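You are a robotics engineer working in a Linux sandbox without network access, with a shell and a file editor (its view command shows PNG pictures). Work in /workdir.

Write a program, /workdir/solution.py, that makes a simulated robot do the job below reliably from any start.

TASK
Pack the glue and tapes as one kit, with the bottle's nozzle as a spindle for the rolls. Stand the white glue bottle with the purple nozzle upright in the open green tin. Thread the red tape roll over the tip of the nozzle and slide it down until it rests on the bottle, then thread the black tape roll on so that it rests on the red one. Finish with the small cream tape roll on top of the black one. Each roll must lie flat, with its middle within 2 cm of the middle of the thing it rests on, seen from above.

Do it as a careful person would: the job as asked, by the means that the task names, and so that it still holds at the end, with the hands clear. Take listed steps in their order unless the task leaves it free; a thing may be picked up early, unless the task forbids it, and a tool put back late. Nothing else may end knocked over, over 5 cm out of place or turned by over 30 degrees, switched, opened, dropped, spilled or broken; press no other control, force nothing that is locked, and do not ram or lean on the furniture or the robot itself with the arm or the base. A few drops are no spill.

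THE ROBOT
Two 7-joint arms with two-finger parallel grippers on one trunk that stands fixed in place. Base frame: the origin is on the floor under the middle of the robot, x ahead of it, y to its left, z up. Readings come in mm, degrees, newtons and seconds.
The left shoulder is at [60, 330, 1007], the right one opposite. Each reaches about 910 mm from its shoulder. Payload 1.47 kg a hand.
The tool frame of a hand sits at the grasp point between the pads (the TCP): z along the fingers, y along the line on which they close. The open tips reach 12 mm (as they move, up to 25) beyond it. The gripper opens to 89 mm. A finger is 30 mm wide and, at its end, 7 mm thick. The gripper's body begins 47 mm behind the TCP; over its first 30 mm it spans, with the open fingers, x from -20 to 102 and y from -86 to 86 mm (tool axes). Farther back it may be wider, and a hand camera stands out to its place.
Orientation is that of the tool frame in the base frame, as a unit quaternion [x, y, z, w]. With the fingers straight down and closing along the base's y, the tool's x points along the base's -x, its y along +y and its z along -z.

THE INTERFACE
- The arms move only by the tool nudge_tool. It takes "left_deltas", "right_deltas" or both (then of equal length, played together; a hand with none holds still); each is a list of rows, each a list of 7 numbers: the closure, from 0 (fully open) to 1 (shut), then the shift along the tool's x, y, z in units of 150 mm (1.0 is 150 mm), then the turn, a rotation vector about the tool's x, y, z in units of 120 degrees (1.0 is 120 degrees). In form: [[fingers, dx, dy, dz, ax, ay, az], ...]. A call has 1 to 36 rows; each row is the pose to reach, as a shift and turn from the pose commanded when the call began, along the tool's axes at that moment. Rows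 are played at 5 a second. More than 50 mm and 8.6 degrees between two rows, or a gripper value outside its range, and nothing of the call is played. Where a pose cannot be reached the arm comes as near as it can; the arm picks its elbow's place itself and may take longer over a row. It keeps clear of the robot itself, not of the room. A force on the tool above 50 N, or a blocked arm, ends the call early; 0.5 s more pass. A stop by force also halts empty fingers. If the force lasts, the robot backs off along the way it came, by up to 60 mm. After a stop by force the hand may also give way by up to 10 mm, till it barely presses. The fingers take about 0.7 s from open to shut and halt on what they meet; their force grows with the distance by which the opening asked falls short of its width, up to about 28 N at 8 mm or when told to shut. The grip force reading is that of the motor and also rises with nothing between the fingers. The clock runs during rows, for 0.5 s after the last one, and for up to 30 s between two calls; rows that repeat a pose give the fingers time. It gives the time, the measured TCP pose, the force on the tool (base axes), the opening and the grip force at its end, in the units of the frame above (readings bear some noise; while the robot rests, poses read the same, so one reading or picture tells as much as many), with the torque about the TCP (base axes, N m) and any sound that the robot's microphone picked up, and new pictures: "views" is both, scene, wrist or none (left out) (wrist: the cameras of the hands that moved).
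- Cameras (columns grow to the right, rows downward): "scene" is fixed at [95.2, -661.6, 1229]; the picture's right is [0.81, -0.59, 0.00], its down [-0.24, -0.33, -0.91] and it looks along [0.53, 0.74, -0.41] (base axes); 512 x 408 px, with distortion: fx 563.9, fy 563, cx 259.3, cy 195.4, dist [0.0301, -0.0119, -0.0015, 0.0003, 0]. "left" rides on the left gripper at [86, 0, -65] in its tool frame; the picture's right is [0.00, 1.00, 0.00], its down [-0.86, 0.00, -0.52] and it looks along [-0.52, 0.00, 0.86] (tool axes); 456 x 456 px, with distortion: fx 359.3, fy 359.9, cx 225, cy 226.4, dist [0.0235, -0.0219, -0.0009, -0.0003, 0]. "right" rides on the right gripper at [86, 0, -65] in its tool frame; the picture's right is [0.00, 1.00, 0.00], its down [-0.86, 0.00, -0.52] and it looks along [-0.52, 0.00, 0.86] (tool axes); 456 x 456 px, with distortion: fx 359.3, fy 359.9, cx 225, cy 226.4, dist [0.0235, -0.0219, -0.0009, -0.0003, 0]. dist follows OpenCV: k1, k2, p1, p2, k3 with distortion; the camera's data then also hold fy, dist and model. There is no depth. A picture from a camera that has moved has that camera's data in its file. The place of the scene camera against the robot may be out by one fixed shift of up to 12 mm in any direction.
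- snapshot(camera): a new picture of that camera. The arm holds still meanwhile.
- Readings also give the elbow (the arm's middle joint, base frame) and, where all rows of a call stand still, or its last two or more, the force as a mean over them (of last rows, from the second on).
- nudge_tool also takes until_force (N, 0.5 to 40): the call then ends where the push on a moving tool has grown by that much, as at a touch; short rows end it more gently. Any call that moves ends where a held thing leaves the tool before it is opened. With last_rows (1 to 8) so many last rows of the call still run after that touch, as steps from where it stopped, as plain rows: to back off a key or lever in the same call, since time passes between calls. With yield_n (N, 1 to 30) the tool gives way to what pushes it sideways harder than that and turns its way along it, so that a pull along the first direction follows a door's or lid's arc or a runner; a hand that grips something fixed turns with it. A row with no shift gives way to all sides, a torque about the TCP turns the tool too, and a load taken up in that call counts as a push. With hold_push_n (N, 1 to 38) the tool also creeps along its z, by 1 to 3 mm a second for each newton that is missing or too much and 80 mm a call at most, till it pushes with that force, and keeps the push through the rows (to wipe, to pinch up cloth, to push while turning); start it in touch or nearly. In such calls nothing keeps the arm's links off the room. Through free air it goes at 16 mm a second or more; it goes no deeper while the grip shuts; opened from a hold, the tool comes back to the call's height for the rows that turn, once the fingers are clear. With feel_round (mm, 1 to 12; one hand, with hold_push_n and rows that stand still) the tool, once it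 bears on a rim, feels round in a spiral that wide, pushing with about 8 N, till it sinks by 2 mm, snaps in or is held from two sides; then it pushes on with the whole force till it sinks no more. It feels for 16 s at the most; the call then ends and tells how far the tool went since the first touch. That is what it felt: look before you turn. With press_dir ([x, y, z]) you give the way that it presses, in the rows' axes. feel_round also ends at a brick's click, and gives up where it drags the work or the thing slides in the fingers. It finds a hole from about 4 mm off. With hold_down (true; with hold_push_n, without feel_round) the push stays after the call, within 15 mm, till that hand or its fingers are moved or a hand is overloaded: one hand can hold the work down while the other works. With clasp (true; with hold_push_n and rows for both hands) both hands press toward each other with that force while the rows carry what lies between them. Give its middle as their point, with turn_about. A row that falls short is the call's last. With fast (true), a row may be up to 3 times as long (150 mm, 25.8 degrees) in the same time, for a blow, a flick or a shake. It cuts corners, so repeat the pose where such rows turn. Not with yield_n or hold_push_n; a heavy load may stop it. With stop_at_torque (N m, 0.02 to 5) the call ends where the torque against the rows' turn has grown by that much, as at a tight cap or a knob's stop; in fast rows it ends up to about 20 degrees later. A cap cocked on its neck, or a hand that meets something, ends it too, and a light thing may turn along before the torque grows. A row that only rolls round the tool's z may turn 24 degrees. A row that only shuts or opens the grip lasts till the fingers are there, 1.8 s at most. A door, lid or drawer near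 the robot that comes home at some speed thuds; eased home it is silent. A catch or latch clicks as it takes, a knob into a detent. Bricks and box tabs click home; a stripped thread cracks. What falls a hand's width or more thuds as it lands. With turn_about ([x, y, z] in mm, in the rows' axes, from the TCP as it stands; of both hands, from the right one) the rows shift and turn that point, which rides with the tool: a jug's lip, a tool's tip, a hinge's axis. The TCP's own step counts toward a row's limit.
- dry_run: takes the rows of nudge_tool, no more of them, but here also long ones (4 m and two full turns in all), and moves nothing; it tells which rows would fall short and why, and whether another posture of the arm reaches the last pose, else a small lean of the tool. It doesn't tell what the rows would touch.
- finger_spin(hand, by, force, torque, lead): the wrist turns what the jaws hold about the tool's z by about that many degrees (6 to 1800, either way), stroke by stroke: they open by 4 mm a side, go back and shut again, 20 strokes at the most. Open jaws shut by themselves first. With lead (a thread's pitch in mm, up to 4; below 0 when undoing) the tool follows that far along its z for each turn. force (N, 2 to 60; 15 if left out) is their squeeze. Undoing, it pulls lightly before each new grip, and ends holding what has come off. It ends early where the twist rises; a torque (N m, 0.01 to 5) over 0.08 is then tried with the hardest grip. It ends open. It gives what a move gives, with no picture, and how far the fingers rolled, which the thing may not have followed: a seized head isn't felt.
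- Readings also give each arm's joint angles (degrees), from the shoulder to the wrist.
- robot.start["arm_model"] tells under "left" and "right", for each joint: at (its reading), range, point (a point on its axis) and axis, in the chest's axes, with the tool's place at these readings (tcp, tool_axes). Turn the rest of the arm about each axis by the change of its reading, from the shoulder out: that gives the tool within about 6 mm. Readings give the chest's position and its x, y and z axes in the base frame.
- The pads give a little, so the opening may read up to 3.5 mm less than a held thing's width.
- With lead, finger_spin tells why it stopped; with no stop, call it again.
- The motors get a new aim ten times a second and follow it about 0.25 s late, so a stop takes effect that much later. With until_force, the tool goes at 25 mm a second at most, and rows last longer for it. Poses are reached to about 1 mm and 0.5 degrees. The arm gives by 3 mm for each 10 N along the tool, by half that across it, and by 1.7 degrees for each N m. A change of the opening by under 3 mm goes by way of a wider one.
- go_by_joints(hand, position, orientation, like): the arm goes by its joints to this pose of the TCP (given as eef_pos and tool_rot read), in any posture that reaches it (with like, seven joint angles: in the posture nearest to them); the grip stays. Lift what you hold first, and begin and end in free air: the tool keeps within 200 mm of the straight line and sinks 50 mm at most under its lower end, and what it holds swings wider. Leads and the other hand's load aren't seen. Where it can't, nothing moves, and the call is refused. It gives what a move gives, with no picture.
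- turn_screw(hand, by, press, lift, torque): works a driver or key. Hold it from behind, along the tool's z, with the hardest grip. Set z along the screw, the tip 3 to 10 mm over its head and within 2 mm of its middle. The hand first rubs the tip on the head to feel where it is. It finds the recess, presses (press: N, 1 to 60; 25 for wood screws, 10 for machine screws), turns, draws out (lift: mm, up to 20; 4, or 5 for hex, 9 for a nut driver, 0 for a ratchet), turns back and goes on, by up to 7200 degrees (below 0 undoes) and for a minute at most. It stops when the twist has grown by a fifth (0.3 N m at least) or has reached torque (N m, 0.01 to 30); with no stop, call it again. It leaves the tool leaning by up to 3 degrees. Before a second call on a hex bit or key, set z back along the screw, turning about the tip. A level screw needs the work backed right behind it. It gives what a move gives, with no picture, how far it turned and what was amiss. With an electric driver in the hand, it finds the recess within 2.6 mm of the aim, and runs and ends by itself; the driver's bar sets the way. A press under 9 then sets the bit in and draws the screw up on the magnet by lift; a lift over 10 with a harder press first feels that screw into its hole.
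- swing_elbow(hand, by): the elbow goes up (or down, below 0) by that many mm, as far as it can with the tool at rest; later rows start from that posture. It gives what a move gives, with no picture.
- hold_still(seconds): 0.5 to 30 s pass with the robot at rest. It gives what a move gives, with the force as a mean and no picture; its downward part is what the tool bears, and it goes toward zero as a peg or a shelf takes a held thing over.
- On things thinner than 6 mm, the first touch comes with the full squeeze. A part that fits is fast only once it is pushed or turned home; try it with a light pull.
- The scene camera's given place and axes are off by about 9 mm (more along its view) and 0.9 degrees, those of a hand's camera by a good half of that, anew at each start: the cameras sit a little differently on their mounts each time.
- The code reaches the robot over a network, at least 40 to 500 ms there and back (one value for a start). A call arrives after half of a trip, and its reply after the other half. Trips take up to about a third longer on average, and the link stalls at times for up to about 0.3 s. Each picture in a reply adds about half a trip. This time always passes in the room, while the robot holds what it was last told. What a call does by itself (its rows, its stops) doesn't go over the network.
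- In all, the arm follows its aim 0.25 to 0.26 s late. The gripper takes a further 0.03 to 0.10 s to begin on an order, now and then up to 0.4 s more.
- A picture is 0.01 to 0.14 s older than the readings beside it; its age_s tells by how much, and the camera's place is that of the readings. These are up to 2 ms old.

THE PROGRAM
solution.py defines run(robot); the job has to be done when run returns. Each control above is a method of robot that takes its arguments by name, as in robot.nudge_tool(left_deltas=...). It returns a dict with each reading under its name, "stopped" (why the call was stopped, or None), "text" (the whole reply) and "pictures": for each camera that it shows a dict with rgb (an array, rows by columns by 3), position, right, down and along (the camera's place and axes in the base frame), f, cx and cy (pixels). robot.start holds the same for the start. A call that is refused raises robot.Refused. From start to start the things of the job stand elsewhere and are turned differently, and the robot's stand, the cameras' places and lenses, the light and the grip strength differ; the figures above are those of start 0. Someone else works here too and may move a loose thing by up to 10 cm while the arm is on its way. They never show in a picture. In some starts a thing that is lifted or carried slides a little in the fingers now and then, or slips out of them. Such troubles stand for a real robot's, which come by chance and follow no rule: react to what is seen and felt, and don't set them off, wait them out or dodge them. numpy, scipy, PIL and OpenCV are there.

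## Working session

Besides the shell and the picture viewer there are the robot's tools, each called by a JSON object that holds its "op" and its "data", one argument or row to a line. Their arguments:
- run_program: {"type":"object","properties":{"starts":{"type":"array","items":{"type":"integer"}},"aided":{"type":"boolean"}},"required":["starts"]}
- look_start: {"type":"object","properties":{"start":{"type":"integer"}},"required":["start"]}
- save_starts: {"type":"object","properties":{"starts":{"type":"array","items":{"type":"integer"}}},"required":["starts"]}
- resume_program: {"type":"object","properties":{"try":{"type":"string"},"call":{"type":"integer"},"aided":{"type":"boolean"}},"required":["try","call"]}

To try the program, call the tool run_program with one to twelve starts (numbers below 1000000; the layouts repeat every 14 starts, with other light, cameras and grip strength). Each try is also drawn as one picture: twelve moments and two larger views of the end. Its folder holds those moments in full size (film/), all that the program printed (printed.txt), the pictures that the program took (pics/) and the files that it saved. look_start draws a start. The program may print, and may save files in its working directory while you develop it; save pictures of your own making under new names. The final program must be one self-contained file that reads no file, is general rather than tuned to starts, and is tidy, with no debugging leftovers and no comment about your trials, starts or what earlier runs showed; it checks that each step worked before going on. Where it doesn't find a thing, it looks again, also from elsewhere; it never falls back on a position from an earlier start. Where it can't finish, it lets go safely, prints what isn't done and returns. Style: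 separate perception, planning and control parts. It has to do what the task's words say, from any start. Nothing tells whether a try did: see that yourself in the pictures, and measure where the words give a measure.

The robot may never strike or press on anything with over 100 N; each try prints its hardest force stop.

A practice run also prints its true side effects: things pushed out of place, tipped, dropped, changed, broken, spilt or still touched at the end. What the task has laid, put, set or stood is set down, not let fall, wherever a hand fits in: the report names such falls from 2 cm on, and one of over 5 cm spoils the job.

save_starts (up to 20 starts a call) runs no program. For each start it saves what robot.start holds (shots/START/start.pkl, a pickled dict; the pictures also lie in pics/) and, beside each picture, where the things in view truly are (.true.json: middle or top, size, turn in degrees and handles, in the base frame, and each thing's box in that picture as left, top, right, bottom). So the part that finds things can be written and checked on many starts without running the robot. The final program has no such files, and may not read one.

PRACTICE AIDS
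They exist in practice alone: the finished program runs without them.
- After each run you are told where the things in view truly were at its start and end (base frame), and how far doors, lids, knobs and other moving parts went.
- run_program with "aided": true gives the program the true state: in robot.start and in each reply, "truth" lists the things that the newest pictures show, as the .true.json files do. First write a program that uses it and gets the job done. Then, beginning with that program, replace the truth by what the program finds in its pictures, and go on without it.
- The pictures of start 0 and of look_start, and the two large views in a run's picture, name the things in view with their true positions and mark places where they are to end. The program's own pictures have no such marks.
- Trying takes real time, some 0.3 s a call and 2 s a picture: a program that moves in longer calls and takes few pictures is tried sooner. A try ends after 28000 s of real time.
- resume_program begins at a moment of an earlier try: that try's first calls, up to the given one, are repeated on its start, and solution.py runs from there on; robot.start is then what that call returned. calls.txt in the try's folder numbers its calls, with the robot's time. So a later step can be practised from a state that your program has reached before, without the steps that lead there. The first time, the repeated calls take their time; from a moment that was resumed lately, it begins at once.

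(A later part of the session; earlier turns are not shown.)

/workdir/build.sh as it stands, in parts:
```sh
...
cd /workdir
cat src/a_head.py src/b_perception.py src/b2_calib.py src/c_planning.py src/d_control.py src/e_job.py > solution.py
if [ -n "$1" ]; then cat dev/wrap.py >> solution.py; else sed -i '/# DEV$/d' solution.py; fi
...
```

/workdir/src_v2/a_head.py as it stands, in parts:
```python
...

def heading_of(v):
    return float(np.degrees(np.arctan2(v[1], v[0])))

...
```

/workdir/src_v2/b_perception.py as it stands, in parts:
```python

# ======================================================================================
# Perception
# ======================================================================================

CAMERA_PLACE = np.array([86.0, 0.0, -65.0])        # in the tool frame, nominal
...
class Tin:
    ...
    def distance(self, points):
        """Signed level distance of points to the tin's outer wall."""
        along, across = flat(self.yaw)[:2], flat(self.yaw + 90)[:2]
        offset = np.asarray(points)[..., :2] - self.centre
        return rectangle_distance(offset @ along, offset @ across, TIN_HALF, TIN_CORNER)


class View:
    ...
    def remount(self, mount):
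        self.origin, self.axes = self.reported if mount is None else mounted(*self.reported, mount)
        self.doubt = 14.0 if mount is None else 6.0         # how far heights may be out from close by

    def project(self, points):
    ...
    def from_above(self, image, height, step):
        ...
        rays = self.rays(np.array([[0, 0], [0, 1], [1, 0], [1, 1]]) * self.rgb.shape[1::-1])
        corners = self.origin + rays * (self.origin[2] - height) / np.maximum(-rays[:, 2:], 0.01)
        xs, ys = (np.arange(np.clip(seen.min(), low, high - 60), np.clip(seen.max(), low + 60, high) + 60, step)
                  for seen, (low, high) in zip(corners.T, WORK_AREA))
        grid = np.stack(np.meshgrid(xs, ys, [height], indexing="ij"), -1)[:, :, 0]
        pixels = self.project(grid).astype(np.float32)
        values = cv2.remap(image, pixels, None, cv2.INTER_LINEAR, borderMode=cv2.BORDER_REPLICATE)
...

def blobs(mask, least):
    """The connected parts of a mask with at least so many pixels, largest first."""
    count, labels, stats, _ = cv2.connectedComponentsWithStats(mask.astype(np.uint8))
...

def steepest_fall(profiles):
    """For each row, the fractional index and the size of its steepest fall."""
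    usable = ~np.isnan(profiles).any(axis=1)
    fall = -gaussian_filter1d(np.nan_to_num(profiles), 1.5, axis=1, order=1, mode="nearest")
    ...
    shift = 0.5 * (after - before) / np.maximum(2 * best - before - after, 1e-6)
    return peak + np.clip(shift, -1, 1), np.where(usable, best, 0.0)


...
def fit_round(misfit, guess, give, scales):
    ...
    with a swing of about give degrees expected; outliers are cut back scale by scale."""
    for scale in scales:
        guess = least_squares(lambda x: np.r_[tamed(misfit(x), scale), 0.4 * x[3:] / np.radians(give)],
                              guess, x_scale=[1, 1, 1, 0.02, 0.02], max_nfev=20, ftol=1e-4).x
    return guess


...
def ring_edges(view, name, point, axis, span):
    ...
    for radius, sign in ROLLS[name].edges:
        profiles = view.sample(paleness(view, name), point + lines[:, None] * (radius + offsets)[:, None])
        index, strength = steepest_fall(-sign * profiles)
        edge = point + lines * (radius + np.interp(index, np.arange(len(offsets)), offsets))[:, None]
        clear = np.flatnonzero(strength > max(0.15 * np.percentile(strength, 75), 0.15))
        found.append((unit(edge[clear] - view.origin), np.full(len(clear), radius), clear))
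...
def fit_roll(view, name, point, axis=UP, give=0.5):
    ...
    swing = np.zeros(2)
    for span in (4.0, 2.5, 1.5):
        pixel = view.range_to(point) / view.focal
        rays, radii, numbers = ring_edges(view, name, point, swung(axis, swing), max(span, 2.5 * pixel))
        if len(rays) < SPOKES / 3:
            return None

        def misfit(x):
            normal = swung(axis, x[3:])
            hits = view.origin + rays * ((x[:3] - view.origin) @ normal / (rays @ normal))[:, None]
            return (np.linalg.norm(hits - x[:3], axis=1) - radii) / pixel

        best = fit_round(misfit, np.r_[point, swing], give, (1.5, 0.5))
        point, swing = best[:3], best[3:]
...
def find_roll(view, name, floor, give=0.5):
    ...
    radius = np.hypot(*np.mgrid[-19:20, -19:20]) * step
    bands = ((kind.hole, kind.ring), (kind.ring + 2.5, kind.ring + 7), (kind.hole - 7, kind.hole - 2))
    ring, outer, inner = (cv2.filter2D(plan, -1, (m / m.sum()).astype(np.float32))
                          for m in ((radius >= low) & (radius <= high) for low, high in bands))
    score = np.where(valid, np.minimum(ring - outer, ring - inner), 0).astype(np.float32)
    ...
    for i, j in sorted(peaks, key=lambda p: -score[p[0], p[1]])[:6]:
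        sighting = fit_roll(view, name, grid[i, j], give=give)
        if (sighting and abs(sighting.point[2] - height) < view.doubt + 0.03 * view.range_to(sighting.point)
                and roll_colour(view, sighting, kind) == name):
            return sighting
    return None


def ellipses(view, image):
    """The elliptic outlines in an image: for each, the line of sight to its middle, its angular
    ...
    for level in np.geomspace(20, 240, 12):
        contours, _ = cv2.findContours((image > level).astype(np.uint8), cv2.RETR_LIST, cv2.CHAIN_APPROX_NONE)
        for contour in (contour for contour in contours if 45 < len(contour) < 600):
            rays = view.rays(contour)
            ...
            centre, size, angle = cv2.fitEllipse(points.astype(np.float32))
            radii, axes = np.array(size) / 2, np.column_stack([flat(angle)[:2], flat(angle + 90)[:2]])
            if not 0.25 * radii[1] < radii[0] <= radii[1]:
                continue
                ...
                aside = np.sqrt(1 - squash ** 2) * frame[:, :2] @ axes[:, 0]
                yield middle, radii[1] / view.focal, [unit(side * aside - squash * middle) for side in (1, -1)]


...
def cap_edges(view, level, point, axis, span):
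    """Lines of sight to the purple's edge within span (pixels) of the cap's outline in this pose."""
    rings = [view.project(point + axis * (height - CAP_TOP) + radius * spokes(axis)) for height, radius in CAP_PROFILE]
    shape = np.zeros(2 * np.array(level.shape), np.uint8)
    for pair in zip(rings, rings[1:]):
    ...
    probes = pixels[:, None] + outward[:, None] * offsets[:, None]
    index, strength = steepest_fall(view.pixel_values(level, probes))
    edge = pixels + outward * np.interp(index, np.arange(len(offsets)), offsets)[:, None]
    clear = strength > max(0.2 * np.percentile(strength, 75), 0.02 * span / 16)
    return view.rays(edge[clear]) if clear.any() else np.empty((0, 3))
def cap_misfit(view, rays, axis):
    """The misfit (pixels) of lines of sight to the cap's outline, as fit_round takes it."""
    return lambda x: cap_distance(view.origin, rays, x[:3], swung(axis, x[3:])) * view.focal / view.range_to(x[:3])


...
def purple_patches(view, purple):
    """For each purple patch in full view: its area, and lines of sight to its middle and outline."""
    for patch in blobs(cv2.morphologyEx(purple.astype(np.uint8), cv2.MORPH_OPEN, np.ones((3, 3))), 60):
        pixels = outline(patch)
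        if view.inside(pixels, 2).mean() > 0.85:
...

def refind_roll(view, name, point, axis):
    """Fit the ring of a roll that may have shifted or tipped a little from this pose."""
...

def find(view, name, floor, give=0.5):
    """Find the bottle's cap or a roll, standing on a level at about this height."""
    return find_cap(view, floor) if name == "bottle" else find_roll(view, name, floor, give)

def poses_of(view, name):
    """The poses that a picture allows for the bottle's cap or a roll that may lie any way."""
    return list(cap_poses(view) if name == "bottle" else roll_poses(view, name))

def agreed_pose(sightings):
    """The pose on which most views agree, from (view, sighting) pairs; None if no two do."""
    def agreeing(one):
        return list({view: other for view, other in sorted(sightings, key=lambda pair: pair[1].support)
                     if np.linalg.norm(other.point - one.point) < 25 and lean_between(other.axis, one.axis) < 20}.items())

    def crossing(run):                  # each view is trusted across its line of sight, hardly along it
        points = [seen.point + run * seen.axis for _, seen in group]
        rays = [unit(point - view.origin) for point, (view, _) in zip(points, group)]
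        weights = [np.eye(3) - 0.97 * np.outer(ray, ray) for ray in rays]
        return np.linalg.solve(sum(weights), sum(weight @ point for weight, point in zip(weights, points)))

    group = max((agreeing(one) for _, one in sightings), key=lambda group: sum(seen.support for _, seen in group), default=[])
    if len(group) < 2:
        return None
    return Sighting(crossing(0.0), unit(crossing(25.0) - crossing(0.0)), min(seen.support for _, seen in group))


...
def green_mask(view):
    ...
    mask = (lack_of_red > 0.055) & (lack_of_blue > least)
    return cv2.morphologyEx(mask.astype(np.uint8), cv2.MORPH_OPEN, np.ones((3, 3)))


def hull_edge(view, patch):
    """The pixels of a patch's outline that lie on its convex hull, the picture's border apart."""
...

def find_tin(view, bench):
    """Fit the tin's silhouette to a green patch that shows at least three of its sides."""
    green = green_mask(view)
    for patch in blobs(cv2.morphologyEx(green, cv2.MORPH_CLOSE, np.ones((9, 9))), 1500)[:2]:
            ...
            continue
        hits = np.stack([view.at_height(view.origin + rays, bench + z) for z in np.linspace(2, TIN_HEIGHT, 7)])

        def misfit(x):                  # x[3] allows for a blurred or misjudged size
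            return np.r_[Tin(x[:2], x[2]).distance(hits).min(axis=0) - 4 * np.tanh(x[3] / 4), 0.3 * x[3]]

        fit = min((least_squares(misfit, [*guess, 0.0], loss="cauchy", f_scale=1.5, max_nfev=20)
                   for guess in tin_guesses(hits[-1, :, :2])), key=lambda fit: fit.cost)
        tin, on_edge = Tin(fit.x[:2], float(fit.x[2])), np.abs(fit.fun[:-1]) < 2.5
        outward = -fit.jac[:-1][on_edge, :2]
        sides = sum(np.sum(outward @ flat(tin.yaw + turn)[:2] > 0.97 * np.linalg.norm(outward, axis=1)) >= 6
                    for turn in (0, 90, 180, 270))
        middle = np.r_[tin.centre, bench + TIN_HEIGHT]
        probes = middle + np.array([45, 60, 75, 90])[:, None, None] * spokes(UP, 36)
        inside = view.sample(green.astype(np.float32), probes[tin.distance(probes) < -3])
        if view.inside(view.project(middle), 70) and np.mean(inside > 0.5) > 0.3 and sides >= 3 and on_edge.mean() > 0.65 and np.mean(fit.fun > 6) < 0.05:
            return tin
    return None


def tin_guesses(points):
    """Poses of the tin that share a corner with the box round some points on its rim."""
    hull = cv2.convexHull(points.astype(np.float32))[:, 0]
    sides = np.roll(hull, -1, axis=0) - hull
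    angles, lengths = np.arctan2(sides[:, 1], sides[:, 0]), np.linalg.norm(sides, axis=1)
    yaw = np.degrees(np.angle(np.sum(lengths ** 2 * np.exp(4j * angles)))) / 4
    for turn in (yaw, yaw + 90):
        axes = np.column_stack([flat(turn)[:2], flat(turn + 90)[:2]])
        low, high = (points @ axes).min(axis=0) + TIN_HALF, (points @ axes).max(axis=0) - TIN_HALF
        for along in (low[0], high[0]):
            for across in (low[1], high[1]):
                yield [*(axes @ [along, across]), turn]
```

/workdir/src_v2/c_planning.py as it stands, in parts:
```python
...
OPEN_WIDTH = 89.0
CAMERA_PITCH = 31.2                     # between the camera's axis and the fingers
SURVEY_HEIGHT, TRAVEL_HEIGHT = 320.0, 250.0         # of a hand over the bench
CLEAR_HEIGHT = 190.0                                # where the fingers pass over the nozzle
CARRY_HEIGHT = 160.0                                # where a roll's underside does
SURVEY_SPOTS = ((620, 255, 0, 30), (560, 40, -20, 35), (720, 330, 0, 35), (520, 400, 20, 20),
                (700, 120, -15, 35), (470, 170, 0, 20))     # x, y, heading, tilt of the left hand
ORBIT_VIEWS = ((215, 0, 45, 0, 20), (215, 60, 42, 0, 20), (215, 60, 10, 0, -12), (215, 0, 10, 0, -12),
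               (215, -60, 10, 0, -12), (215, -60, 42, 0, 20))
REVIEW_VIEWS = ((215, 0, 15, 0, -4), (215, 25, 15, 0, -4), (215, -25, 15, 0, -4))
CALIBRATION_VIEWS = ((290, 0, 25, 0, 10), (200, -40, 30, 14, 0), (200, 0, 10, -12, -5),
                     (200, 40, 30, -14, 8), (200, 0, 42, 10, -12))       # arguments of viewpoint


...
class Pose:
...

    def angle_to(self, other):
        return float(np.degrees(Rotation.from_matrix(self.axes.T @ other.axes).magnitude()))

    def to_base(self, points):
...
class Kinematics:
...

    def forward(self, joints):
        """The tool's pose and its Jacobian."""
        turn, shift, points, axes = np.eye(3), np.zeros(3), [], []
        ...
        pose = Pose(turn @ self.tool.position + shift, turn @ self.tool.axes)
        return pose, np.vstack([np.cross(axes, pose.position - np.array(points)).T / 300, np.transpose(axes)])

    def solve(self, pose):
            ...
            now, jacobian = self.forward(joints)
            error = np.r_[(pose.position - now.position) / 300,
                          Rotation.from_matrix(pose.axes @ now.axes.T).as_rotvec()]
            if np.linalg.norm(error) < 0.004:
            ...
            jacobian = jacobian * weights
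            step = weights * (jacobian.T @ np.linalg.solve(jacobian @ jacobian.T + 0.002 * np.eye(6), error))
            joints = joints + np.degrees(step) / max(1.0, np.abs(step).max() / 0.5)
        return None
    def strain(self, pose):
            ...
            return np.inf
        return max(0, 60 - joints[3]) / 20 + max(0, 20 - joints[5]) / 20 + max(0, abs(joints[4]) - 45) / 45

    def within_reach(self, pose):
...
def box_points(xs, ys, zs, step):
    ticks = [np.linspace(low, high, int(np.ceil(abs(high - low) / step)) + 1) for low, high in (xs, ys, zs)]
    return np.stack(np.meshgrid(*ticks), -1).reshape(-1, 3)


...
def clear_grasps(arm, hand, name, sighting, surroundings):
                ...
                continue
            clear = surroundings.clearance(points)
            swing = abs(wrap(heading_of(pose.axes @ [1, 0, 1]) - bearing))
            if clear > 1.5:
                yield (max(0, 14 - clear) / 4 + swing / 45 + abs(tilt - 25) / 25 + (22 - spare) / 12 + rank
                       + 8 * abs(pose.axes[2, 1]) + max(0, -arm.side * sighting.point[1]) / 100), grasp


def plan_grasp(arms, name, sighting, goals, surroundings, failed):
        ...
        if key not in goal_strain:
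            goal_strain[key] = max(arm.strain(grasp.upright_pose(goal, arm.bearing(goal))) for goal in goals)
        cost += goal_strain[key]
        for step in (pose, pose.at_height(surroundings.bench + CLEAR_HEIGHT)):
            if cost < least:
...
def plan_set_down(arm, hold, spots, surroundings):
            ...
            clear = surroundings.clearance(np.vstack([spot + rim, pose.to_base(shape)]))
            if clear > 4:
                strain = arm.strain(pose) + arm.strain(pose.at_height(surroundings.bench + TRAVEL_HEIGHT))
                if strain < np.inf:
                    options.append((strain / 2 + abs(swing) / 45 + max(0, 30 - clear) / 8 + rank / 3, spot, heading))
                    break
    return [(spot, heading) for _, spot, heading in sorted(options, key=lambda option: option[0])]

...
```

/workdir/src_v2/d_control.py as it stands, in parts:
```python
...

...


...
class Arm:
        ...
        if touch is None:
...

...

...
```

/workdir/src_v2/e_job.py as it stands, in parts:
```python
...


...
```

```bash
cd /workdir && cat > /tmp/tidy1.py <<'EOF'
def edit(path, pairs):
    s = open(path).read()
    for old, new in pairs:
        assert s.count(old) == 1, (path, s.count(old), old)
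        s = s.replace(old, new)
    open(path, 'w').write(s)

edit('src/b_perception.py', [
('''        self.doubt = 14.0 if mount is None else 6.0         # how far heights may be out from close by
''', '''        self.doubt = 14.0 if mount is None else 6.0     # how far near heights may be out
'''),
('''        corners = self.origin + rays * (self.origin[2] - height) / np.maximum(-rays[:, 2:], 0.01)
        xs, ys = (np.arange(np.clip(seen.min(), low, high - 60), np.clip(seen.max(), low + 60, high) + 60, step)
                  for seen, (low, high) in zip(corners.T, WORK_AREA))
''', '''        corners = self.origin + rays * (self.origin[2] - height) / np.maximum(-rays[:, 2:], 0.01)
        xs, ys = (np.arange(np.clip(seen.min(), low, high - 60),
                            np.clip(seen.max(), low + 60, high) + 60, step)
                  for seen, (low, high) in zip(corners.T, WORK_AREA))
'''),
('''    for scale in scales:
        guess = least_squares(lambda x: np.r_[tamed(misfit(x), scale), 0.4 * x[3:] / np.radians(give)],
                              guess, x_scale=[1, 1, 1, 0.02, 0.02], max_nfev=20, ftol=1e-4).x
    return guess
''', '''    def residuals(x, scale):
        return np.r_[tamed(misfit(x), scale), 0.4 * x[3:] / np.radians(give)]

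    for scale in scales:
        guess = least_squares(residuals, guess, args=(scale,), x_scale=[1, 1, 1, 0.02, 0.02],
                              max_nfev=20, ftol=1e-4).x
    return guess
'''),
('''def steepest_fall(profiles):
    """For each row, the fractional index and the size of its steepest fall."""
''', '''def steepest_fall(profiles, offsets):
    """For each row of values at these offsets, the offset and the size of its steepest fall."""
'''),
('''    return peak + np.clip(shift, -1, 1), np.where(usable, best, 0.0)
''', '''    places = np.interp(peak + np.clip(shift, -1, 1), np.arange(len(offsets)), offsets)
    return places, np.where(usable, best, 0.0)
'''),
('''        profiles = view.sample(paleness(view, name), point + lines[:, None] * (radius + offsets)[:, None])
        index, strength = steepest_fall(-sign * profiles)
        edge = point + lines * (radius + np.interp(index, np.arange(len(offsets)), offsets))[:, None]
''', '''        probes = point + lines[:, None] * (radius + offsets)[:, None]
        places, strength = steepest_fall(-sign * view.sample(paleness(view, name), probes), offsets)
        edge = point + lines * (radius + places)[:, None]
'''),
('''    for span in (4.0, 2.5, 1.5):
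        pixel = view.range_to(point) / view.focal
        rays, radii, numbers = ring_edges(view, name, point, swung(axis, swing), max(span, 2.5 * pixel))
''', '''    for least_span in (4.0, 2.5, 1.5):
        pixel = view.range_to(point) / view.focal
        span = max(least_span, 2.5 * pixel)
        rays, radii, numbers = ring_edges(view, name, point, swung(axis, swing), span)
'''),
('''    bands = ((kind.hole, kind.ring), (kind.ring + 2.5, kind.ring + 7), (kind.hole - 7, kind.hole - 2))
''', '''    bands = ((kind.hole, kind.ring), (kind.ring + 2.5, kind.ring + 7),
             (kind.hole - 7, kind.hole - 2))
'''),
('''        sighting = fit_roll(view, name, grid[i, j], give=give)
        if (sighting and abs(sighting.point[2] - height) < view.doubt + 0.03 * view.range_to(sighting.point)
                and roll_colour(view, sighting, kind) == name):
            return sighting
''', '''        seen = fit_roll(view, name, grid[i, j], give=give)
        if (seen and abs(seen.point[2] - height) < view.doubt + 0.03 * view.range_to(seen.point)
                and roll_colour(view, seen, kind) == name):
            return seen
'''),
('''        contours, _ = cv2.findContours((image > level).astype(np.uint8), cv2.RETR_LIST, cv2.CHAIN_APPROX_NONE)
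''', '''        mask = (image > level).astype(np.uint8)
        contours, _ = cv2.findContours(mask, cv2.RETR_LIST, cv2.CHAIN_APPROX_NONE)
'''),
('''            radii, axes = np.array(size) / 2, np.column_stack([flat(angle)[:2], flat(angle + 90)[:2]])
''', '''            radii, axes = np.array(size) / 2, plane_axes(angle)
'''),
('''                yield middle, radii[1] / view.focal, [unit(side * aside - squash * middle) for side in (1, -1)]
''', '''                normals = [unit(side * aside - squash * middle) for side in (1, -1)]
                yield middle, radii[1] / view.focal, normals
'''),
('''    """Lines of sight to the purple's edge within span (pixels) of the cap's outline in this pose."""
    rings = [view.project(point + axis * (height - CAP_TOP) + radius * spokes(axis)) for height, radius in CAP_PROFILE]
''', '''    """Lines of sight to the purple's edge within span (pixels) of the cap's expected outline."""
    rings = [view.project(point + axis * (height - CAP_TOP) + radius * spokes(axis))
             for height, radius in CAP_PROFILE]
'''),
('''    index, strength = steepest_fall(view.pixel_values(level, probes))
    edge = pixels + outward * np.interp(index, np.arange(len(offsets)), offsets)[:, None]
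''', '''    places, strength = steepest_fall(view.pixel_values(level, probes), offsets)
    edge = pixels + outward * places[:, None]
'''),
('''    return lambda x: cap_distance(view.origin, rays, x[:3], swung(axis, x[3:])) * view.focal / view.range_to(x[:3])
''', '''    def misfit(x):
        distance = cap_distance(view.origin, rays, x[:3], swung(axis, x[3:]))
        return distance * view.focal / view.range_to(x[:3])

    return misfit
'''),
('''    """For each purple patch in full view: its area, and lines of sight to its middle and outline."""
    for patch in blobs(cv2.morphologyEx(purple.astype(np.uint8), cv2.MORPH_OPEN, np.ones((3, 3))), 60):
''', '''    """For each purple patch in full view: its area, and lines of sight to its middle and edge."""
    for patch in blobs(despeckled(purple), 60):
'''),
('''    return cv2.morphologyEx(mask.astype(np.uint8), cv2.MORPH_OPEN, np.ones((3, 3)))


def hull_edge''', '''    return despeckled(mask)


def hull_edge'''),
('''def blobs(mask, least):
''', '''def despeckled(mask):
    return cv2.morphologyEx(mask.astype(np.uint8), cv2.MORPH_OPEN, np.ones((3, 3)))


def blobs(mask, least):
'''),
('''    def agreeing(one):
        return list({view: other for view, other in sorted(sightings, key=lambda pair: pair[1].support)
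                     if np.linalg.norm(other.point - one.point) < 25 and lean_between(other.axis, one.axis) < 20}.items())

    def crossing(run):                  # each view is trusted across its line of sight, hardly along it
        points = [seen.point + run * seen.axis for _, seen in group]
        rays = [unit(point - view.origin) for point, (view, _) in zip(points, group)]
        weights = [np.eye(3) - 0.97 * np.outer(ray, ray) for ray in rays]
        return np.linalg.solve(sum(weights), sum(weight @ point for weight, point in zip(weights, points)))

    group = max((agreeing(one) for _, one in sightings), key=lambda group: sum(seen.support for _, seen in group), default=[])
    if len(group) < 2:
        return None
    return Sighting(crossing(0.0), unit(crossing(25.0) - crossing(0.0)), min(seen.support for _, seen in group))
''', '''    ranked = sorted(sightings, key=lambda pair: pair[1].support)
    groups = [{view: other for view, other in ranked
               if np.linalg.norm(other.point - one.point) < 25
               and lean_between(other.axis, one.axis) < 20} for _, one in sightings]
    group = max(groups, key=lambda group: sum(seen.support for seen in group.values()), default={})
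    if len(group) < 2:
        return None
    point, ahead = (consensus({view: seen.point + run * seen.axis for view, seen in group.items()})
                    for run in (0.0, 25.0))
    return Sighting(point, unit(ahead - point), min(seen.support for seen in group.values()))
'''),
('''def agreed_pose(sightings):
''', '''def consensus(points):
    """One point from each view's own; a view is trusted across its line of sight, hardly along."""
    rays = [unit(point - view.origin) for view, point in points.items()]
    weights = [np.eye(3) - 0.97 * np.outer(ray, ray) for ray in rays]
    total = sum(weight @ point for weight, point in zip(weights, points.values()))
    return np.linalg.solve(sum(weights), total)


def agreed_pose(sightings):
'''),
('''        hits = np.stack([view.at_height(view.origin + rays, bench + z) for z in np.linspace(2, TIN_HEIGHT, 7)])

        def misfit(x):                  # x[3] allows for a blurred or misjudged size
            return np.r_[Tin(x[:2], x[2]).distance(hits).min(axis=0) - 4 * np.tanh(x[3] / 4), 0.3 * x[3]]

        fit = min((least_squares(misfit, [*guess, 0.0], loss="cauchy", f_scale=1.5, max_nfev=20)
                   for guess in tin_guesses(hits[-1, :, :2])), key=lambda fit: fit.cost)
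        tin, on_edge = Tin(fit.x[:2], float(fit.x[2])), np.abs(fit.fun[:-1]) < 2.5
        outward = -fit.jac[:-1][on_edge, :2]
        sides = sum(np.sum(outward @ flat(tin.yaw + turn)[:2] > 0.97 * np.linalg.norm(outward, axis=1)) >= 6
                    for turn in (0, 90, 180, 270))
        middle = np.r_[tin.centre, bench + TIN_HEIGHT]
        probes = middle + np.array([45, 60, 75, 90])[:, None, None] * spokes(UP, 36)
        inside = view.sample(green.astype(np.float32), probes[tin.distance(probes) < -3])
        if view.inside(view.project(middle), 70) and np.mean(inside > 0.5) > 0.3 and sides >= 3 and on_edge.mean() > 0.65 and np.mean(fit.fun > 6) < 0.05:
            return tin
    return None


def tin_guesses(points):
    """Poses of the tin that share a corner with the box round some points on its rim."""
    hull = cv2.convexHull(points.astype(np.float32))[:, 0]
    sides = np.roll(hull, -1, axis=0) - hull
    angles, lengths = np.arctan2(sides[:, 1], sides[:, 0]), np.linalg.norm(sides, axis=1)
    yaw = np.degrees(np.angle(np.sum(lengths ** 2 * np.exp(4j * angles)))) / 4
    for turn in (yaw, yaw + 90):
        axes = np.column_stack([flat(turn)[:2], flat(turn + 90)[:2]])
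        low, high = (points @ axes).min(axis=0) + TIN_HALF, (points @ axes).max(axis=0) - TIN_HALF
        for along in (low[0], high[0]):
            for across in (low[1], high[1]):
                yield [*(axes @ [along, across]), turn]
''', '''        tin = fit_tin(view, rays, bench)
        if tin is None:
            continue
        middle = np.r_[tin.centre, bench + TIN_HEIGHT]
        probes = middle + np.array([45, 60, 75, 90])[:, None, None] * spokes(UP, 36)
        inside = view.sample(green.astype(np.float32), probes[tin.distance(probes) < -3])
        if view.inside(view.project(middle), 70) and np.mean(inside > 0.5) > 0.3:
            return tin
    return None
'''),
('''def find_tin(view, bench):
    """Fit the tin's silhouette to a green patch that shows at least three of its sides."""
''', '''def tin_guesses(points):
    """Poses of the tin that share a corner with the box round some points on its rim."""
    hull = cv2.convexHull(points.astype(np.float32))[:, 0]
    sides = np.roll(hull, -1, axis=0) - hull
    angles, lengths = np.arctan2(sides[:, 1], sides[:, 0]), np.linalg.norm(sides, axis=1)
    yaw = np.degrees(np.angle(np.sum(lengths ** 2 * np.exp(4j * angles)))) / 4
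    for turn in (yaw, yaw + 90):
        axes = plane_axes(turn)
        low, high = (points @ axes).min(axis=0) + TIN_HALF, (points @ axes).max(axis=0) - TIN_HALF
        for along, across in product((low[0], high[0]), (low[1], high[1])):
            yield [*(axes @ [along, across]), turn]


def fit_tin(view, rays, bench):
    """The tin whose silhouette these lines of sight graze on at least three sides, or None."""
    hits = np.stack([view.at_height(view.origin + rays, bench + height)
                     for height in np.linspace(2, TIN_HEIGHT, 7)])

    def misfit(x):                      # x[3] allows for a blurred or misjudged size
        passing = Tin(x[:2], x[2]).distance(hits).min(axis=0)
        return np.r_[passing - 4 * np.tanh(x[3] / 4), 0.3 * x[3]]

    fit = min((least_squares(misfit, [*guess, 0.0], loss="cauchy", f_scale=1.5, max_nfev=20)
               for guess in tin_guesses(hits[-1, :, :2])), key=lambda fit: fit.cost)
    tin, on_edge = Tin(fit.x[:2], float(fit.x[2])), np.abs(fit.fun[:-1]) < 2.5
    outward = -fit.jac[:-1][on_edge, :2]
    square = 0.97 * np.linalg.norm(outward, axis=1)
    sides = sum(np.sum(outward @ flat(tin.yaw + turn)[:2] > square) >= 6
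                for turn in (0, 90, 180, 270))
    return tin if sides >= 3 and on_edge.mean() > 0.65 and np.mean(fit.fun > 6) < 0.05 else None


def find_tin(view, bench):
    """Find the tin among the green patches of a picture."""
'''),
('''        along, across = flat(self.yaw)[:2], flat(self.yaw + 90)[:2]
        offset = np.asarray(points)[..., :2] - self.centre
        return rectangle_distance(offset @ along, offset @ across, TIN_HALF, TIN_CORNER)
''', '''        along, across = plane_axes(self.yaw).T
        offset = np.asarray(points)[..., :2] - self.centre
        return rectangle_distance(offset @ along, offset @ across, TIN_HALF, TIN_CORNER)
'''),
('''def poses_of(view, name):
''', '''def refind(view, name, point, axis):
    """Fit the bottle's cap or a roll that may have shifted or tipped a little from this pose."""
    if name == "bottle":
        return refind_cap(view, point, axis)
    return refind_roll(view, name, point, axis)


def poses_of(view, name):
'''),
('''def find(view, name, floor, give=0.5):
''', '''# --- bottle and rolls alike -----------------------------------------------------------

def find(view, name, floor, give=0.5):
'''),
])

# move refind_roll next to the other roll functions
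s = open('src/b_perception.py').read()
a = s.index('def refind_roll('); b = s.index('# --- bottle and rolls alike')
block = s[a:b]; s = s[:a] + s[b:]
s = s.replace('def ellipses(view, image):', block + 'def ellipses(view, image):')
open('src/b_perception.py', 'w').write(s)

edit('src/a_head.py', [
('''def heading_of(v):
''', '''def plane_axes(angle):
    """The axes of a plane, turned by this angle, as columns."""
    return np.column_stack([flat(angle)[:2], flat(angle + 90)[:2]])


def heading_of(v):
'''),
])

edit('src/c_planning.py', [
('''ORBIT_VIEWS = ((215, 0, 45, 0, 20), (215, 60, 42, 0, 20), (215, 60, 10, 0, -12), (215, 0, 10, 0, -12),
               (215, -60, 10, 0, -12), (215, -60, 42, 0, 20))
REVIEW_VIEWS = ((215, 0, 15, 0, -4), (215, 25, 15, 0, -4), (215, -25, 15, 0, -4))
CALIBRATION_VIEWS = ((290, 0, 25, 0, 10), (200, -40, 30, 14, 0), (200, 0, 10, -12, -5),
                     (200, 40, 30, -14, 8), (200, 0, 42, 10, -12))       # arguments of viewpoint
''', '''
# Ways to look at a target, as viewpoint takes them: height, swing, tilt, aside, ahead.
ORBIT_VIEWS = ((215, 0, 45, 0, 20), (215, 60, 42, 0, 20), (215, 60, 10, 0, -12),
               (215, 0, 10, 0, -12), (215, -60, 10, 0, -12), (215, -60, 42, 0, 20))
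REVIEW_VIEWS = ((215, 0, 15, 0, -4), (215, 25, 15, 0, -4), (215, -25, 15, 0, -4))
CALIBRATION_VIEWS = ((290, 0, 25, 0, 10), (200, -40, 30, 14, 0), (200, 0, 10, -12, -5),
                     (200, 40, 30, -14, 8), (200, 0, 42, 10, -12))
'''),
('''SURVEY_SPOTS = ((620, 255, 0, 30), (560, 40, -20, 35), (720, 330, 0, 35), (520, 400, 20, 20),
                (700, 120, -15, 35), (470, 170, 0, 20))     # x, y, heading, tilt of the left hand
''', '''
# Places (x, y) for the left hand; the right one takes their mirror images.
PARKING_PLACE = (430.0, 400.0)
EASIEST_REACH = (580.0, 200.0)
SURVEY_SPOTS = ((620, 255, 0, 30), (560, 40, -20, 35), (720, 330, 0, 35), (520, 400, 20, 20),
                (700, 120, -15, 35), (470, 170, 0, 20))     # with the hand's heading and tilt
SHARED_REACH = (700.0, 0.0)             # both hands work well here
'''),
('''    def forward(self, joints):
''', '''    def own_side(self, place):
        """A place that is given for the left arm, as it is for this one."""
        return np.array([place[0], self.side * place[1]])

    def forward(self, joints):
'''),
('''        return pose, np.vstack([np.cross(axes, pose.position - np.array(points)).T / 300, np.transpose(axes)])
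''', '''        levers = np.cross(axes, pose.position - np.array(points))
        return pose, np.vstack([levers.T / ARM_SCALE, np.transpose(axes)])
'''),
('''            error = np.r_[(pose.position - now.position) / 300,
''', '''            error = np.r_[(pose.position - now.position) / ARM_SCALE,
'''),
('''CAMERA_PITCH = 31.2                     # between the camera's axis and the fingers
''', '''ARM_SCALE = 300.0                       # the shift that counts as much as a turn of one radian
CAMERA_PITCH = 31.2                     # between the camera's axis and the fingers
'''),
('''            step = weights * (jacobian.T @ np.linalg.solve(jacobian @ jacobian.T + 0.002 * np.eye(6), error))
''', '''            damped = jacobian @ jacobian.T + 0.002 * np.eye(6)
            step = weights * (jacobian.T @ np.linalg.solve(damped, error))
'''),
('''        return max(0, 60 - joints[3]) / 20 + max(0, 20 - joints[5]) / 20 + max(0, abs(joints[4]) - 45) / 45
''', '''        elbow, forearm, wrist = joints[3:6]
        return max(0, 60 - elbow) / 20 + max(0, 20 - wrist) / 20 + max(0, abs(forearm) - 45) / 45
'''),
('''    ticks = [np.linspace(low, high, int(np.ceil(abs(high - low) / step)) + 1) for low, high in (xs, ys, zs)]
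''', '''    ticks = [np.linspace(low, high, int(np.ceil(abs(high - low) / step)) + 1)
             for low, high in (xs, ys, zs)]
'''),
('''            clear = surroundings.clearance(points)
            swing = abs(wrap(heading_of(pose.axes @ [1, 0, 1]) - bearing))
            if clear > 1.5:
                yield (max(0, 14 - clear) / 4 + swing / 45 + abs(tilt - 25) / 25 + (22 - spare) / 12 + rank
                       + 8 * abs(pose.axes[2, 1]) + max(0, -arm.side * sighting.point[1]) / 100), grasp
''', '''            clear = surroundings.clearance(points)
            if clear > 1.5:
                swing = abs(wrap(heading_of(pose.axes @ [1, 0, 1]) - bearing))
                crossing = max(0, -arm.side * sighting.point[1])
                yield (max(0, 14 - clear) / 4 + swing / 45 + abs(tilt - 25) / 25 + (22 - spare) / 12
                       + rank + 8 * abs(pose.axes[2, 1]) + crossing / 100), grasp
'''),
('''            goal_strain[key] = max(arm.strain(grasp.upright_pose(goal, arm.bearing(goal))) for goal in goals)
''', '''            goal_strain[key] = max(arm.strain(grasp.upright_pose(goal, arm.bearing(goal)))
                                   for goal in goals)
'''),
('''            if clear > 4:
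                strain = arm.strain(pose) + arm.strain(pose.at_height(surroundings.bench + TRAVEL_HEIGHT))
                if strain < np.inf:
                    options.append((strain / 2 + abs(swing) / 45 + max(0, 30 - clear) / 8 + rank / 3, spot, heading))
                    break
''', '''            if clear <= 4:
                continue
            above = pose.at_height(surroundings.bench + TRAVEL_HEIGHT)
            strain = arm.strain(pose) + arm.strain(above)
            if strain < np.inf:
                cost = strain / 2 + abs(swing) / 45 + max(0, 30 - clear) / 8 + rank / 3
                options.append((cost, spot, heading))
                break
'''),
('''    def angle_to(self, other):
        return float(np.degrees(Rotation.from_matrix(self.axes.T @ other.axes).magnitude()))
''', '''    def turn_to(self, other):
        """The rotation vector (degrees), along this pose's axes, that leads to the other pose."""
        return Rotation.from_matrix(self.axes.T @ other.axes).as_rotvec(degrees=True)

    def angle_to(self, other):
        return float(np.linalg.norm(self.turn_to(other)))

    def toward(self, other, share):
        """The pose at this share of the straight way to the other one."""
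        turn = Rotation.from_rotvec(share * self.turn_to(other), degrees=True).as_matrix()
        return Pose(self.position + share * (other.position - self.position), self.axes @ turn)
'''),
])

edit('src/d_control.py', [
('''
# ======================================================================================
# Control''', '''

# ======================================================================================
# Control'''),
('''ROW_TIME, MOST_ROWS, ROW_SHIFT, ROW_TURN = 0.2, 36, 150.0, 120.0
''', '''ROW_TIME, MOST_ROWS = 0.2, 36
ROW_SHIFT, ROW_TURN = 150.0, 120.0      # the units of a row
TURN_SPEED = 25.0
'''),
('''        rows = [[self.closure, *(self.pose.to_tool(pose.position) / ROW_SHIFT),
                 *(Rotation.from_matrix(self.pose.axes.T @ pose.axes).as_rotvec(degrees=True) / ROW_TURN)]
                for pose in poses]
''', '''        rows = [[self.closure, *(self.pose.to_tool(pose.position) / ROW_SHIFT),
                 *(self.pose.turn_to(pose) / ROW_TURN)] for pose in poses]
'''),
('''        start, shift = self.pose, target.position - self.pose.position
        turn = Rotation.from_matrix(start.axes.T @ target.axes).as_rotvec()
        count = int(max(1, np.linalg.norm(shift) / (speed * ROW_TIME), np.degrees(np.linalg.norm(turn)) / 5.0) + 0.99)
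''', '''        duration = max(np.linalg.norm(target.position - self.pose.position) / speed,
                       self.pose.angle_to(target) / TURN_SPEED)
        count = int(max(1, duration / ROW_TIME) + 0.99)
'''),
('''        poses = [Pose(start.position + share * shift, start.axes @ Rotation.from_rotvec(share * turn).as_matrix())
                 for share in shares]
''', '''        poses = [self.pose.toward(target, share) for share in shares]
'''),
('''            raise Setback(f"the {self.hand} hand did not arrive ({self.readings['stopped'] or 'out of reach'})")
''', '''            reason = self.readings["stopped"] or "out of reach"
            raise Setback(f"the {self.hand} hand did not arrive ({reason})")
'''),
('''        """Go high over the bench by the joints, which also brings the elbow up again."""
        joints = self.kinematics.solve(target)
        try:
            self.readings = self.robot.go_by_joints(
                hand=self.hand, position=target.position.tolist(),
                orientation=Rotation.from_matrix(target.axes).as_quat().tolist(),
                **({} if joints is None else {"like": joints.tolist()}))
            if self._settle(target):
                return
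        except self.robot.Refused:
            pass
        self.go(target)
''', '''        """Go high over the bench by the joints, which also brings the elbow up again, or else
        along a straight line. Tells whether the hand arrived."""
        joints = self.kinematics.solve(target)
        posture = {} if joints is None else {"like": joints.tolist()}
        with suppress(self.robot.Refused):
            self.readings = self.robot.go_by_joints(
                hand=self.hand, position=target.position.tolist(),
                orientation=Rotation.from_matrix(target.axes).as_quat().tolist(), **posture)
            if self._settle(target):
                return True
        return self.move(target)
'''),
])

edit('src/e_job.py', [
('''
# ======================================================================================
# The job''', '''

# ======================================================================================
# The job'''),
('''MOST_SETBACKS = 15
''', '''MOST_ATTEMPTS = 15
'''),
('''    def seat(self, name):
''', '''    def unpacked(self):
        """The things that are still to be packed, in their order."""
        return STEPS[len(self.packed):]

    def seat(self, name):
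'''),
('''        return lean_of(seen.axis) < 8 and abs(seen.point[2] - self.resting_height(name, seen.point)) < 7
''', '''        excess = seen.point[2] - self.resting_height(name, seen.point)
        return lean_of(seen.axis) < 8 and abs(excess) < 7
'''),
('''        known = [np.r_[place[:2], self.bench] for place in
                 (*self.spots[:len(STEPS)], *(seen.point for seen in self.loose.values()), self.tin.centre)]
''', '''        things = [seen.point for seen in self.loose.values()] + [self.tin.centre]
        known = [np.r_[place[:2], self.bench] for place in self.spots[:len(STEPS)] + things]
'''),
('''        for name in STEPS[len(self.packed):]:
            seen = find(view, name, self.bench)
''', '''        for name in self.unpacked():
            seen = find(view, name, self.bench)
'''),
('''        """Lift a hand and bring it to a pose, or as high above that as it travels."""
''', '''        """Lift a hand and bring it to a pose, or as high above that as it travels.
        Tells whether it arrived."""
'''),
('''        arm.travel(high(pose))
''', '''        return arm.travel(high(pose))
'''),
('''        place = Pose(np.array([430.0, arm.kinematics.side * 400, self.bench + SURVEY_HEIGHT]), tool_axes(0, 20))
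        if np.linalg.norm(arm.pose.position - place.position) > 20:
            self.travel(arm, place)
''', '''        place = np.r_[arm.kinematics.own_side(PARKING_PLACE), self.bench + SURVEY_HEIGHT]
        if np.linalg.norm(arm.pose.position - place) > 20:
            self.travel(arm, Pose(place, tool_axes(0, 20)))
'''),
('''        for x, y, heading, tilt in SURVEY_SPOTS:
''', '''        for *spot, heading, tilt in SURVEY_SPOTS:
'''),
('''                side = arm.kinematics.side
                place = np.array([x, side * y, self.bench + SURVEY_HEIGHT])
                self.travel(arm, Pose(place, tool_axes(side * heading, tilt)))
''', '''                place = np.r_[arm.kinematics.own_side(spot), self.bench + SURVEY_HEIGHT]
                self.travel(arm, Pose(place, tool_axes(arm.kinematics.side * heading, tilt)))
'''),
('''        home = (580.0, self.arms[hand].kinematics.side * 200)
        target = min((self.loose[name].point for name in ROLLS if name in self.loose), key=lambda p: gap(p, home))
''', '''        easiest = self.arms[hand].kinematics.own_side(EASIEST_REACH)
        target = min((self.loose[name].point for name in ROLLS if name in self.loose),
                     key=lambda point: gap(point, easiest))
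'''),
('''                if self.tin.distance(point) < -15 and gap(point, self.spindle) < 12 and lean_of(seen.axis) < 10:
''', '''                if (self.tin.distance(point) < -15 and gap(point, self.spindle) < 12
                        and lean_of(seen.axis) < 10):
'''),
('''        seen = refind_cap(view, point, axis) if self.name == "bottle" else refind_roll(view, self.name, point, axis)
''', '''        seen = refind(view, self.name, point, axis)
'''),
('''        scout = self.scout
        scout.take_stock()
        setbacks = 0
        while len(scout.packed) < len(STEPS):
            name = STEPS[len(scout.packed)]
            try:
                self.pack(name)
            except Setback as setback:
                print(f"While {TITLES[name]}: {setback}.")
                setbacks += 1
                if setbacks == MOST_SETBACKS:
                    raise Failure("too much went wrong") from setback
                self.start_over(name)
''', '''        scout = self.scout
        scout.take_stock()
        for _ in range(MOST_ATTEMPTS):
            try:
                for name in scout.unpacked():
                    self.pack(name)
                return
            except Setback as setback:
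                print(f"While {TITLES[name]}: {setback}.")
                self.start_over(name)
        raise Failure("too much went wrong")
'''),
('''            goals = [np.r_[middle, height] for height in (scout.seat(name), self.carry_height(name))]
''', '''            goals = [np.r_[middle, scout.seat(name)], np.r_[middle, self.carry_height(name)]]
'''),
('''        grasp = plan_grasp(chains, name, scout.loose[name], goals, scout.surroundings(name), self.failed)
''', '''        grasp = plan_grasp(chains, name, scout.loose[name], goals, scout.surroundings(name),
                           self.failed)
'''),
('''        self.scout.travel(arm, pose)
        return arm
''', '''        if not self.scout.travel(arm, pose):
            self.failed.append(grasp)
            raise Setback("the hand could not get above it")
        return arm
'''),
('''gap(spot, (700.0, 0.0)))
''', '''gap(spot, SHARED_REACH))
'''),
('''        scout, hold, arm = self.scout, self.hold, self.hold.arm
        seat, floor = scout.seat(hold.name), scout.seat("bottle")

        def locate(view):
''', '''        scout, hold, arm = self.scout, self.hold, self.hold.arm
        seat, floor = scout.seat(hold.name), scout.seat("bottle")

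        def locate(view):
'''),
('''            ready = np.r_[place[:2], max(floor + CAP_TOP + 5, seat + 6)] + offset
            if self.lower(ready, heading, 25.0, look=True):
                hold.update(scout.view(arm))
                ready[:2] -= (arm.measured().position - arm.pose.position)[:2]
                nozzle = np.r_[place[:2], min(seat + ROLLS[hold.name].height, floor + BOTTLE_HEIGHT - 3)]
                if (self.lower(ready, heading, 10.0) and self.touch_down(np.r_[ready[:2], seat], heading, look=True)
                        and nozzle_at(scout.view(arm), nozzle)):
                    return self.release()
''', '''            if self.slide_down(place[:2] + offset[:2], heading):
                return self.release()
'''),
('''    def thread(self):
        """Slide the held roll down the nozzle until it rests."""
''', '''    def slide_down(self, middle, heading):
        """Lower the held roll from over the nozzle's tip, centring it anew on the way;
        tells whether it then rests at its seat with the nozzle in its hole."""
        scout, hold, arm = self.scout, self.hold, self.hold.arm
        seat, floor = scout.seat(hold.name), scout.seat("bottle")
        ready = np.r_[middle, max(floor + CAP_TOP + 5, seat + 6)]
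        if not self.lower(ready, heading, 25.0, look=True):
            return False
        hold.update(scout.view(arm))
        ready[:2] -= (arm.measured().position - arm.pose.position)[:2]
        in_hole = min(seat + ROLLS[hold.name].height, floor + BOTTLE_HEIGHT - 3)
        return (self.lower(ready, heading, 10.0)
                and self.touch_down(np.r_[ready[:2], seat], heading, look=True)
                and nozzle_at(scout.view(arm), np.r_[scout.spindle, in_hole]))

    def thread(self):
        """Bring the held roll over the nozzle and slide it down until it rests."""
'''),
('''        places = plan_set_down(arm.kinematics, hold, scout.free_spots(), scout.surroundings(hold.name))
''', '''        places = plan_set_down(arm.kinematics, hold, scout.free_spots(),
                               scout.surroundings(hold.name))
'''),
('''            scout.travel(arm, hold.pose(spot, heading))
            hold.move(''', '''            if not scout.travel(arm, hold.pose(spot, heading)):
                continue
            hold.move('''),
('''        for arm in self.arms.values():
            with suppress(Setback):
                self.scout.park(arm)
''', '''        for arm in self.arms.values():
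            self.scout.park(arm)
'''),
('''    except (Setback, Failure) as trouble:
        print(f"Gave up: {trouble}.")
    job.finish()
    for name in STEPS[len(job.scout.packed):]:
''', '''    except Exception as trouble:        # whatever it is, the hands have to let go safely
        print(f"Gave up: {trouble}.")
    job.finish()
    for name in job.scout.unpacked():
'''),
])
EOF
python /tmp/tidy1.py && ./build.sh && awk 'length>100 {print NR": "$0}' solution.py; ls runs; ls runs/014*/ | head; ls runs/014*/*|head -30
```

```text
1649 solution.py
002_start0
003_start0
004_start0
005_start1
006_start0
007_start1
007_start10
007_start11
007_start12
007_start13
007_start2
007_start3
007_start4
007_start6
007_start7
007_start8
007_start9
008_start0
009_start1
009_start2
009_start3
009_start4
009_start5
009_start6
010_start10
010_start11
010_start12
010_start13
010_start14
010_start15
010_start16
010_start17
010_start18
010_start7
010_start8
010_start9
011_start12
011_start19
011_start20
011_start21
011_start22
011_start23
011_start24
011_start25
011_start26
011_start27
011_start28
011_start29
012_start12
012_start30
012_start31
012_start32
012_start33
012_start34
012_start35
012_start36
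012_start37
012_start38
012_start39
012_start40
013_start0
013_start1
013_start10
013_start11
013_start2
013_start3
013_start4
013_start5
013_start6
013_start7
013_start8
013_start9
014_start12
014_start3
014_start30
014_start32
014_start37
014_start5
015_start0
015_start1
015_start2
015_start4
015_start6
015_start7
015_start8
015_start9
016_start0
017_start0
017_start1
017_start10
017_start11
017_start2
017_start3
017_start4
017_start6
017_start7
017_start8
018_start0
018_start1
018_start10
018_start11
018_start2
018_start3
018_start4
018_start6
018_start7
018_start8
019_start0
019_start10
019_start11
019_start13
019_start2
019_start4
019_start5
019_start7
019_start9
runs/014_start12/:
calls.txt
film
film.png
log.pkl
mounts.pkl
pics
printed.txt
solution.py
trace.txt
runs/014_start12/calls.txt
runs/014_start12/film.png
runs/014_start12/log.pkl
runs/014_start12/mounts.pkl
runs/014_start12/printed.txt
runs/014_start12/solution.py
runs/014_start12/trace.txt
runs/014_start3/calls.txt
runs/014_start3/film.png
runs/014_start3/log.pkl
runs/014_start3/mounts.pkl
runs/014_start3/printed.txt
runs/014_start3/solution.py
runs/014_start3/trace.txt
runs/014_start30/calls.txt
runs/014_start30/film.png
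runs/014_start30/log.pkl
runs/014_start30/mounts.pkl
runs/014_start30/printed.txt
runs/014_start30/solution.py
runs/014_start30/trace.txt
runs/014_start32/calls.txt
runs/014_start32/film.png
runs/014_start32/log.pkl
runs/014_start32/mounts.pkl
runs/014_start32/printed.txt
runs/014_start32/solution.py
runs/014_start32/trace.txt
runs/014_start37/calls.txt
runs/014_start37/film.png
```

```bash
cd /workdir && cat > dev/replay_eq.py <<'EOF'
import sys, pickle, types, numpy as np, glob, re
def load(d):
    s = ''.join(open(f'{d}/{f}').read() for f in 'a_head.py b_perception.py b2_calib.py c_planning.py d_control.py e_job.py'.split())
    s = '\n'.join(l for l in s.split('\n') if not l.endswith('# DEV'))
    m = types.ModuleType(d); sys.modules[d] = m; exec(compile(s, d, 'exec'), m.__dict__); return m
class End(BaseException): pass
class Stub:
    class Refused(Exception): pass
    def __init__(s, start, log): s.start, s.log, s.i, s.cmds = start, log, 0, []
    def __getattr__(s, name):
        def call(**k):
            s.cmds.append((name, k))
            if s.i >= len(s.log) or s.log[s.i]['call'] != name: raise End
            s.i += 1
            r = dict(s.log[s.i-1]); r.setdefault('stopped', None)
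            return r
        return call
def flatv(x):
    if isinstance(x, dict): return np.concatenate([flatv(v) for k, v in sorted(x.items())] + [[]])
    if isinstance(x, str): return np.array([hash(x) % 1000])
    return np.ravel(np.array(x, float))
old, new = load(sys.argv[1]), load('src')
for run in sys.argv[2:]:
    n = re.search(r'start(\d+)', run).group(1)
    start = pickle.load(open(f'shots/{n}/start.pkl', 'rb'))
    log = pickle.load(open(run + '/log.pkl', 'rb'))
    out = []
    for m in (old, new):
        r = Stub(start, log)
        try: m.run(r)
        except End: pass
        out.append(r.cmds)
    worst = 0
    for (a, ka), (b, kb) in zip(*out):
        va, vb = flatv(ka), flatv(kb)
        worst = max(worst, np.abs(va - vb).max() if a == b and va.shape == vb.shape else 999)
    print(run, len(log), [len(o) for o in out], worst, flush=True)
EOF
ls shots | tr '\n' ' '; time python dev/replay_eq.py src_v2 runs/014_start12 runs/014_start3 runs/014_start5
```

```text
0 1 10 11 12 13 2 3 4 5 6 7 8 9 Gave up: the right hand did not arrive (out of reach).
runs/014_start12 114 [17, 26] 999
While laying the cream roll on the black one: the hand could not get there.
While laying the cream roll on the black one: the hand could not get there.
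runs/014_start3 91 [90, 90] 1.1102230246251565e-16
While standing the glue bottle in the tin: it slipped out of the fingers.
While threading the red roll onto the bottle: it slipped out of the fingers.
While standing the glue bottle in the tin: it slipped out of the fingers.
While threading the red roll onto the bottle: it slipped out of the fingers.
runs/014_start5 115 [60, 60] 1.1102230246251565e-16
real	5m43.290s
user	5m26.416s
sys	0m3.896s
```

```bash
cd /workdir && ./build.sh && rm -rf src_v3 && cp -r src src_v3 && grep -n "truth\|DEV\|open(" solution.py
```

```text
1649 solution.py
```

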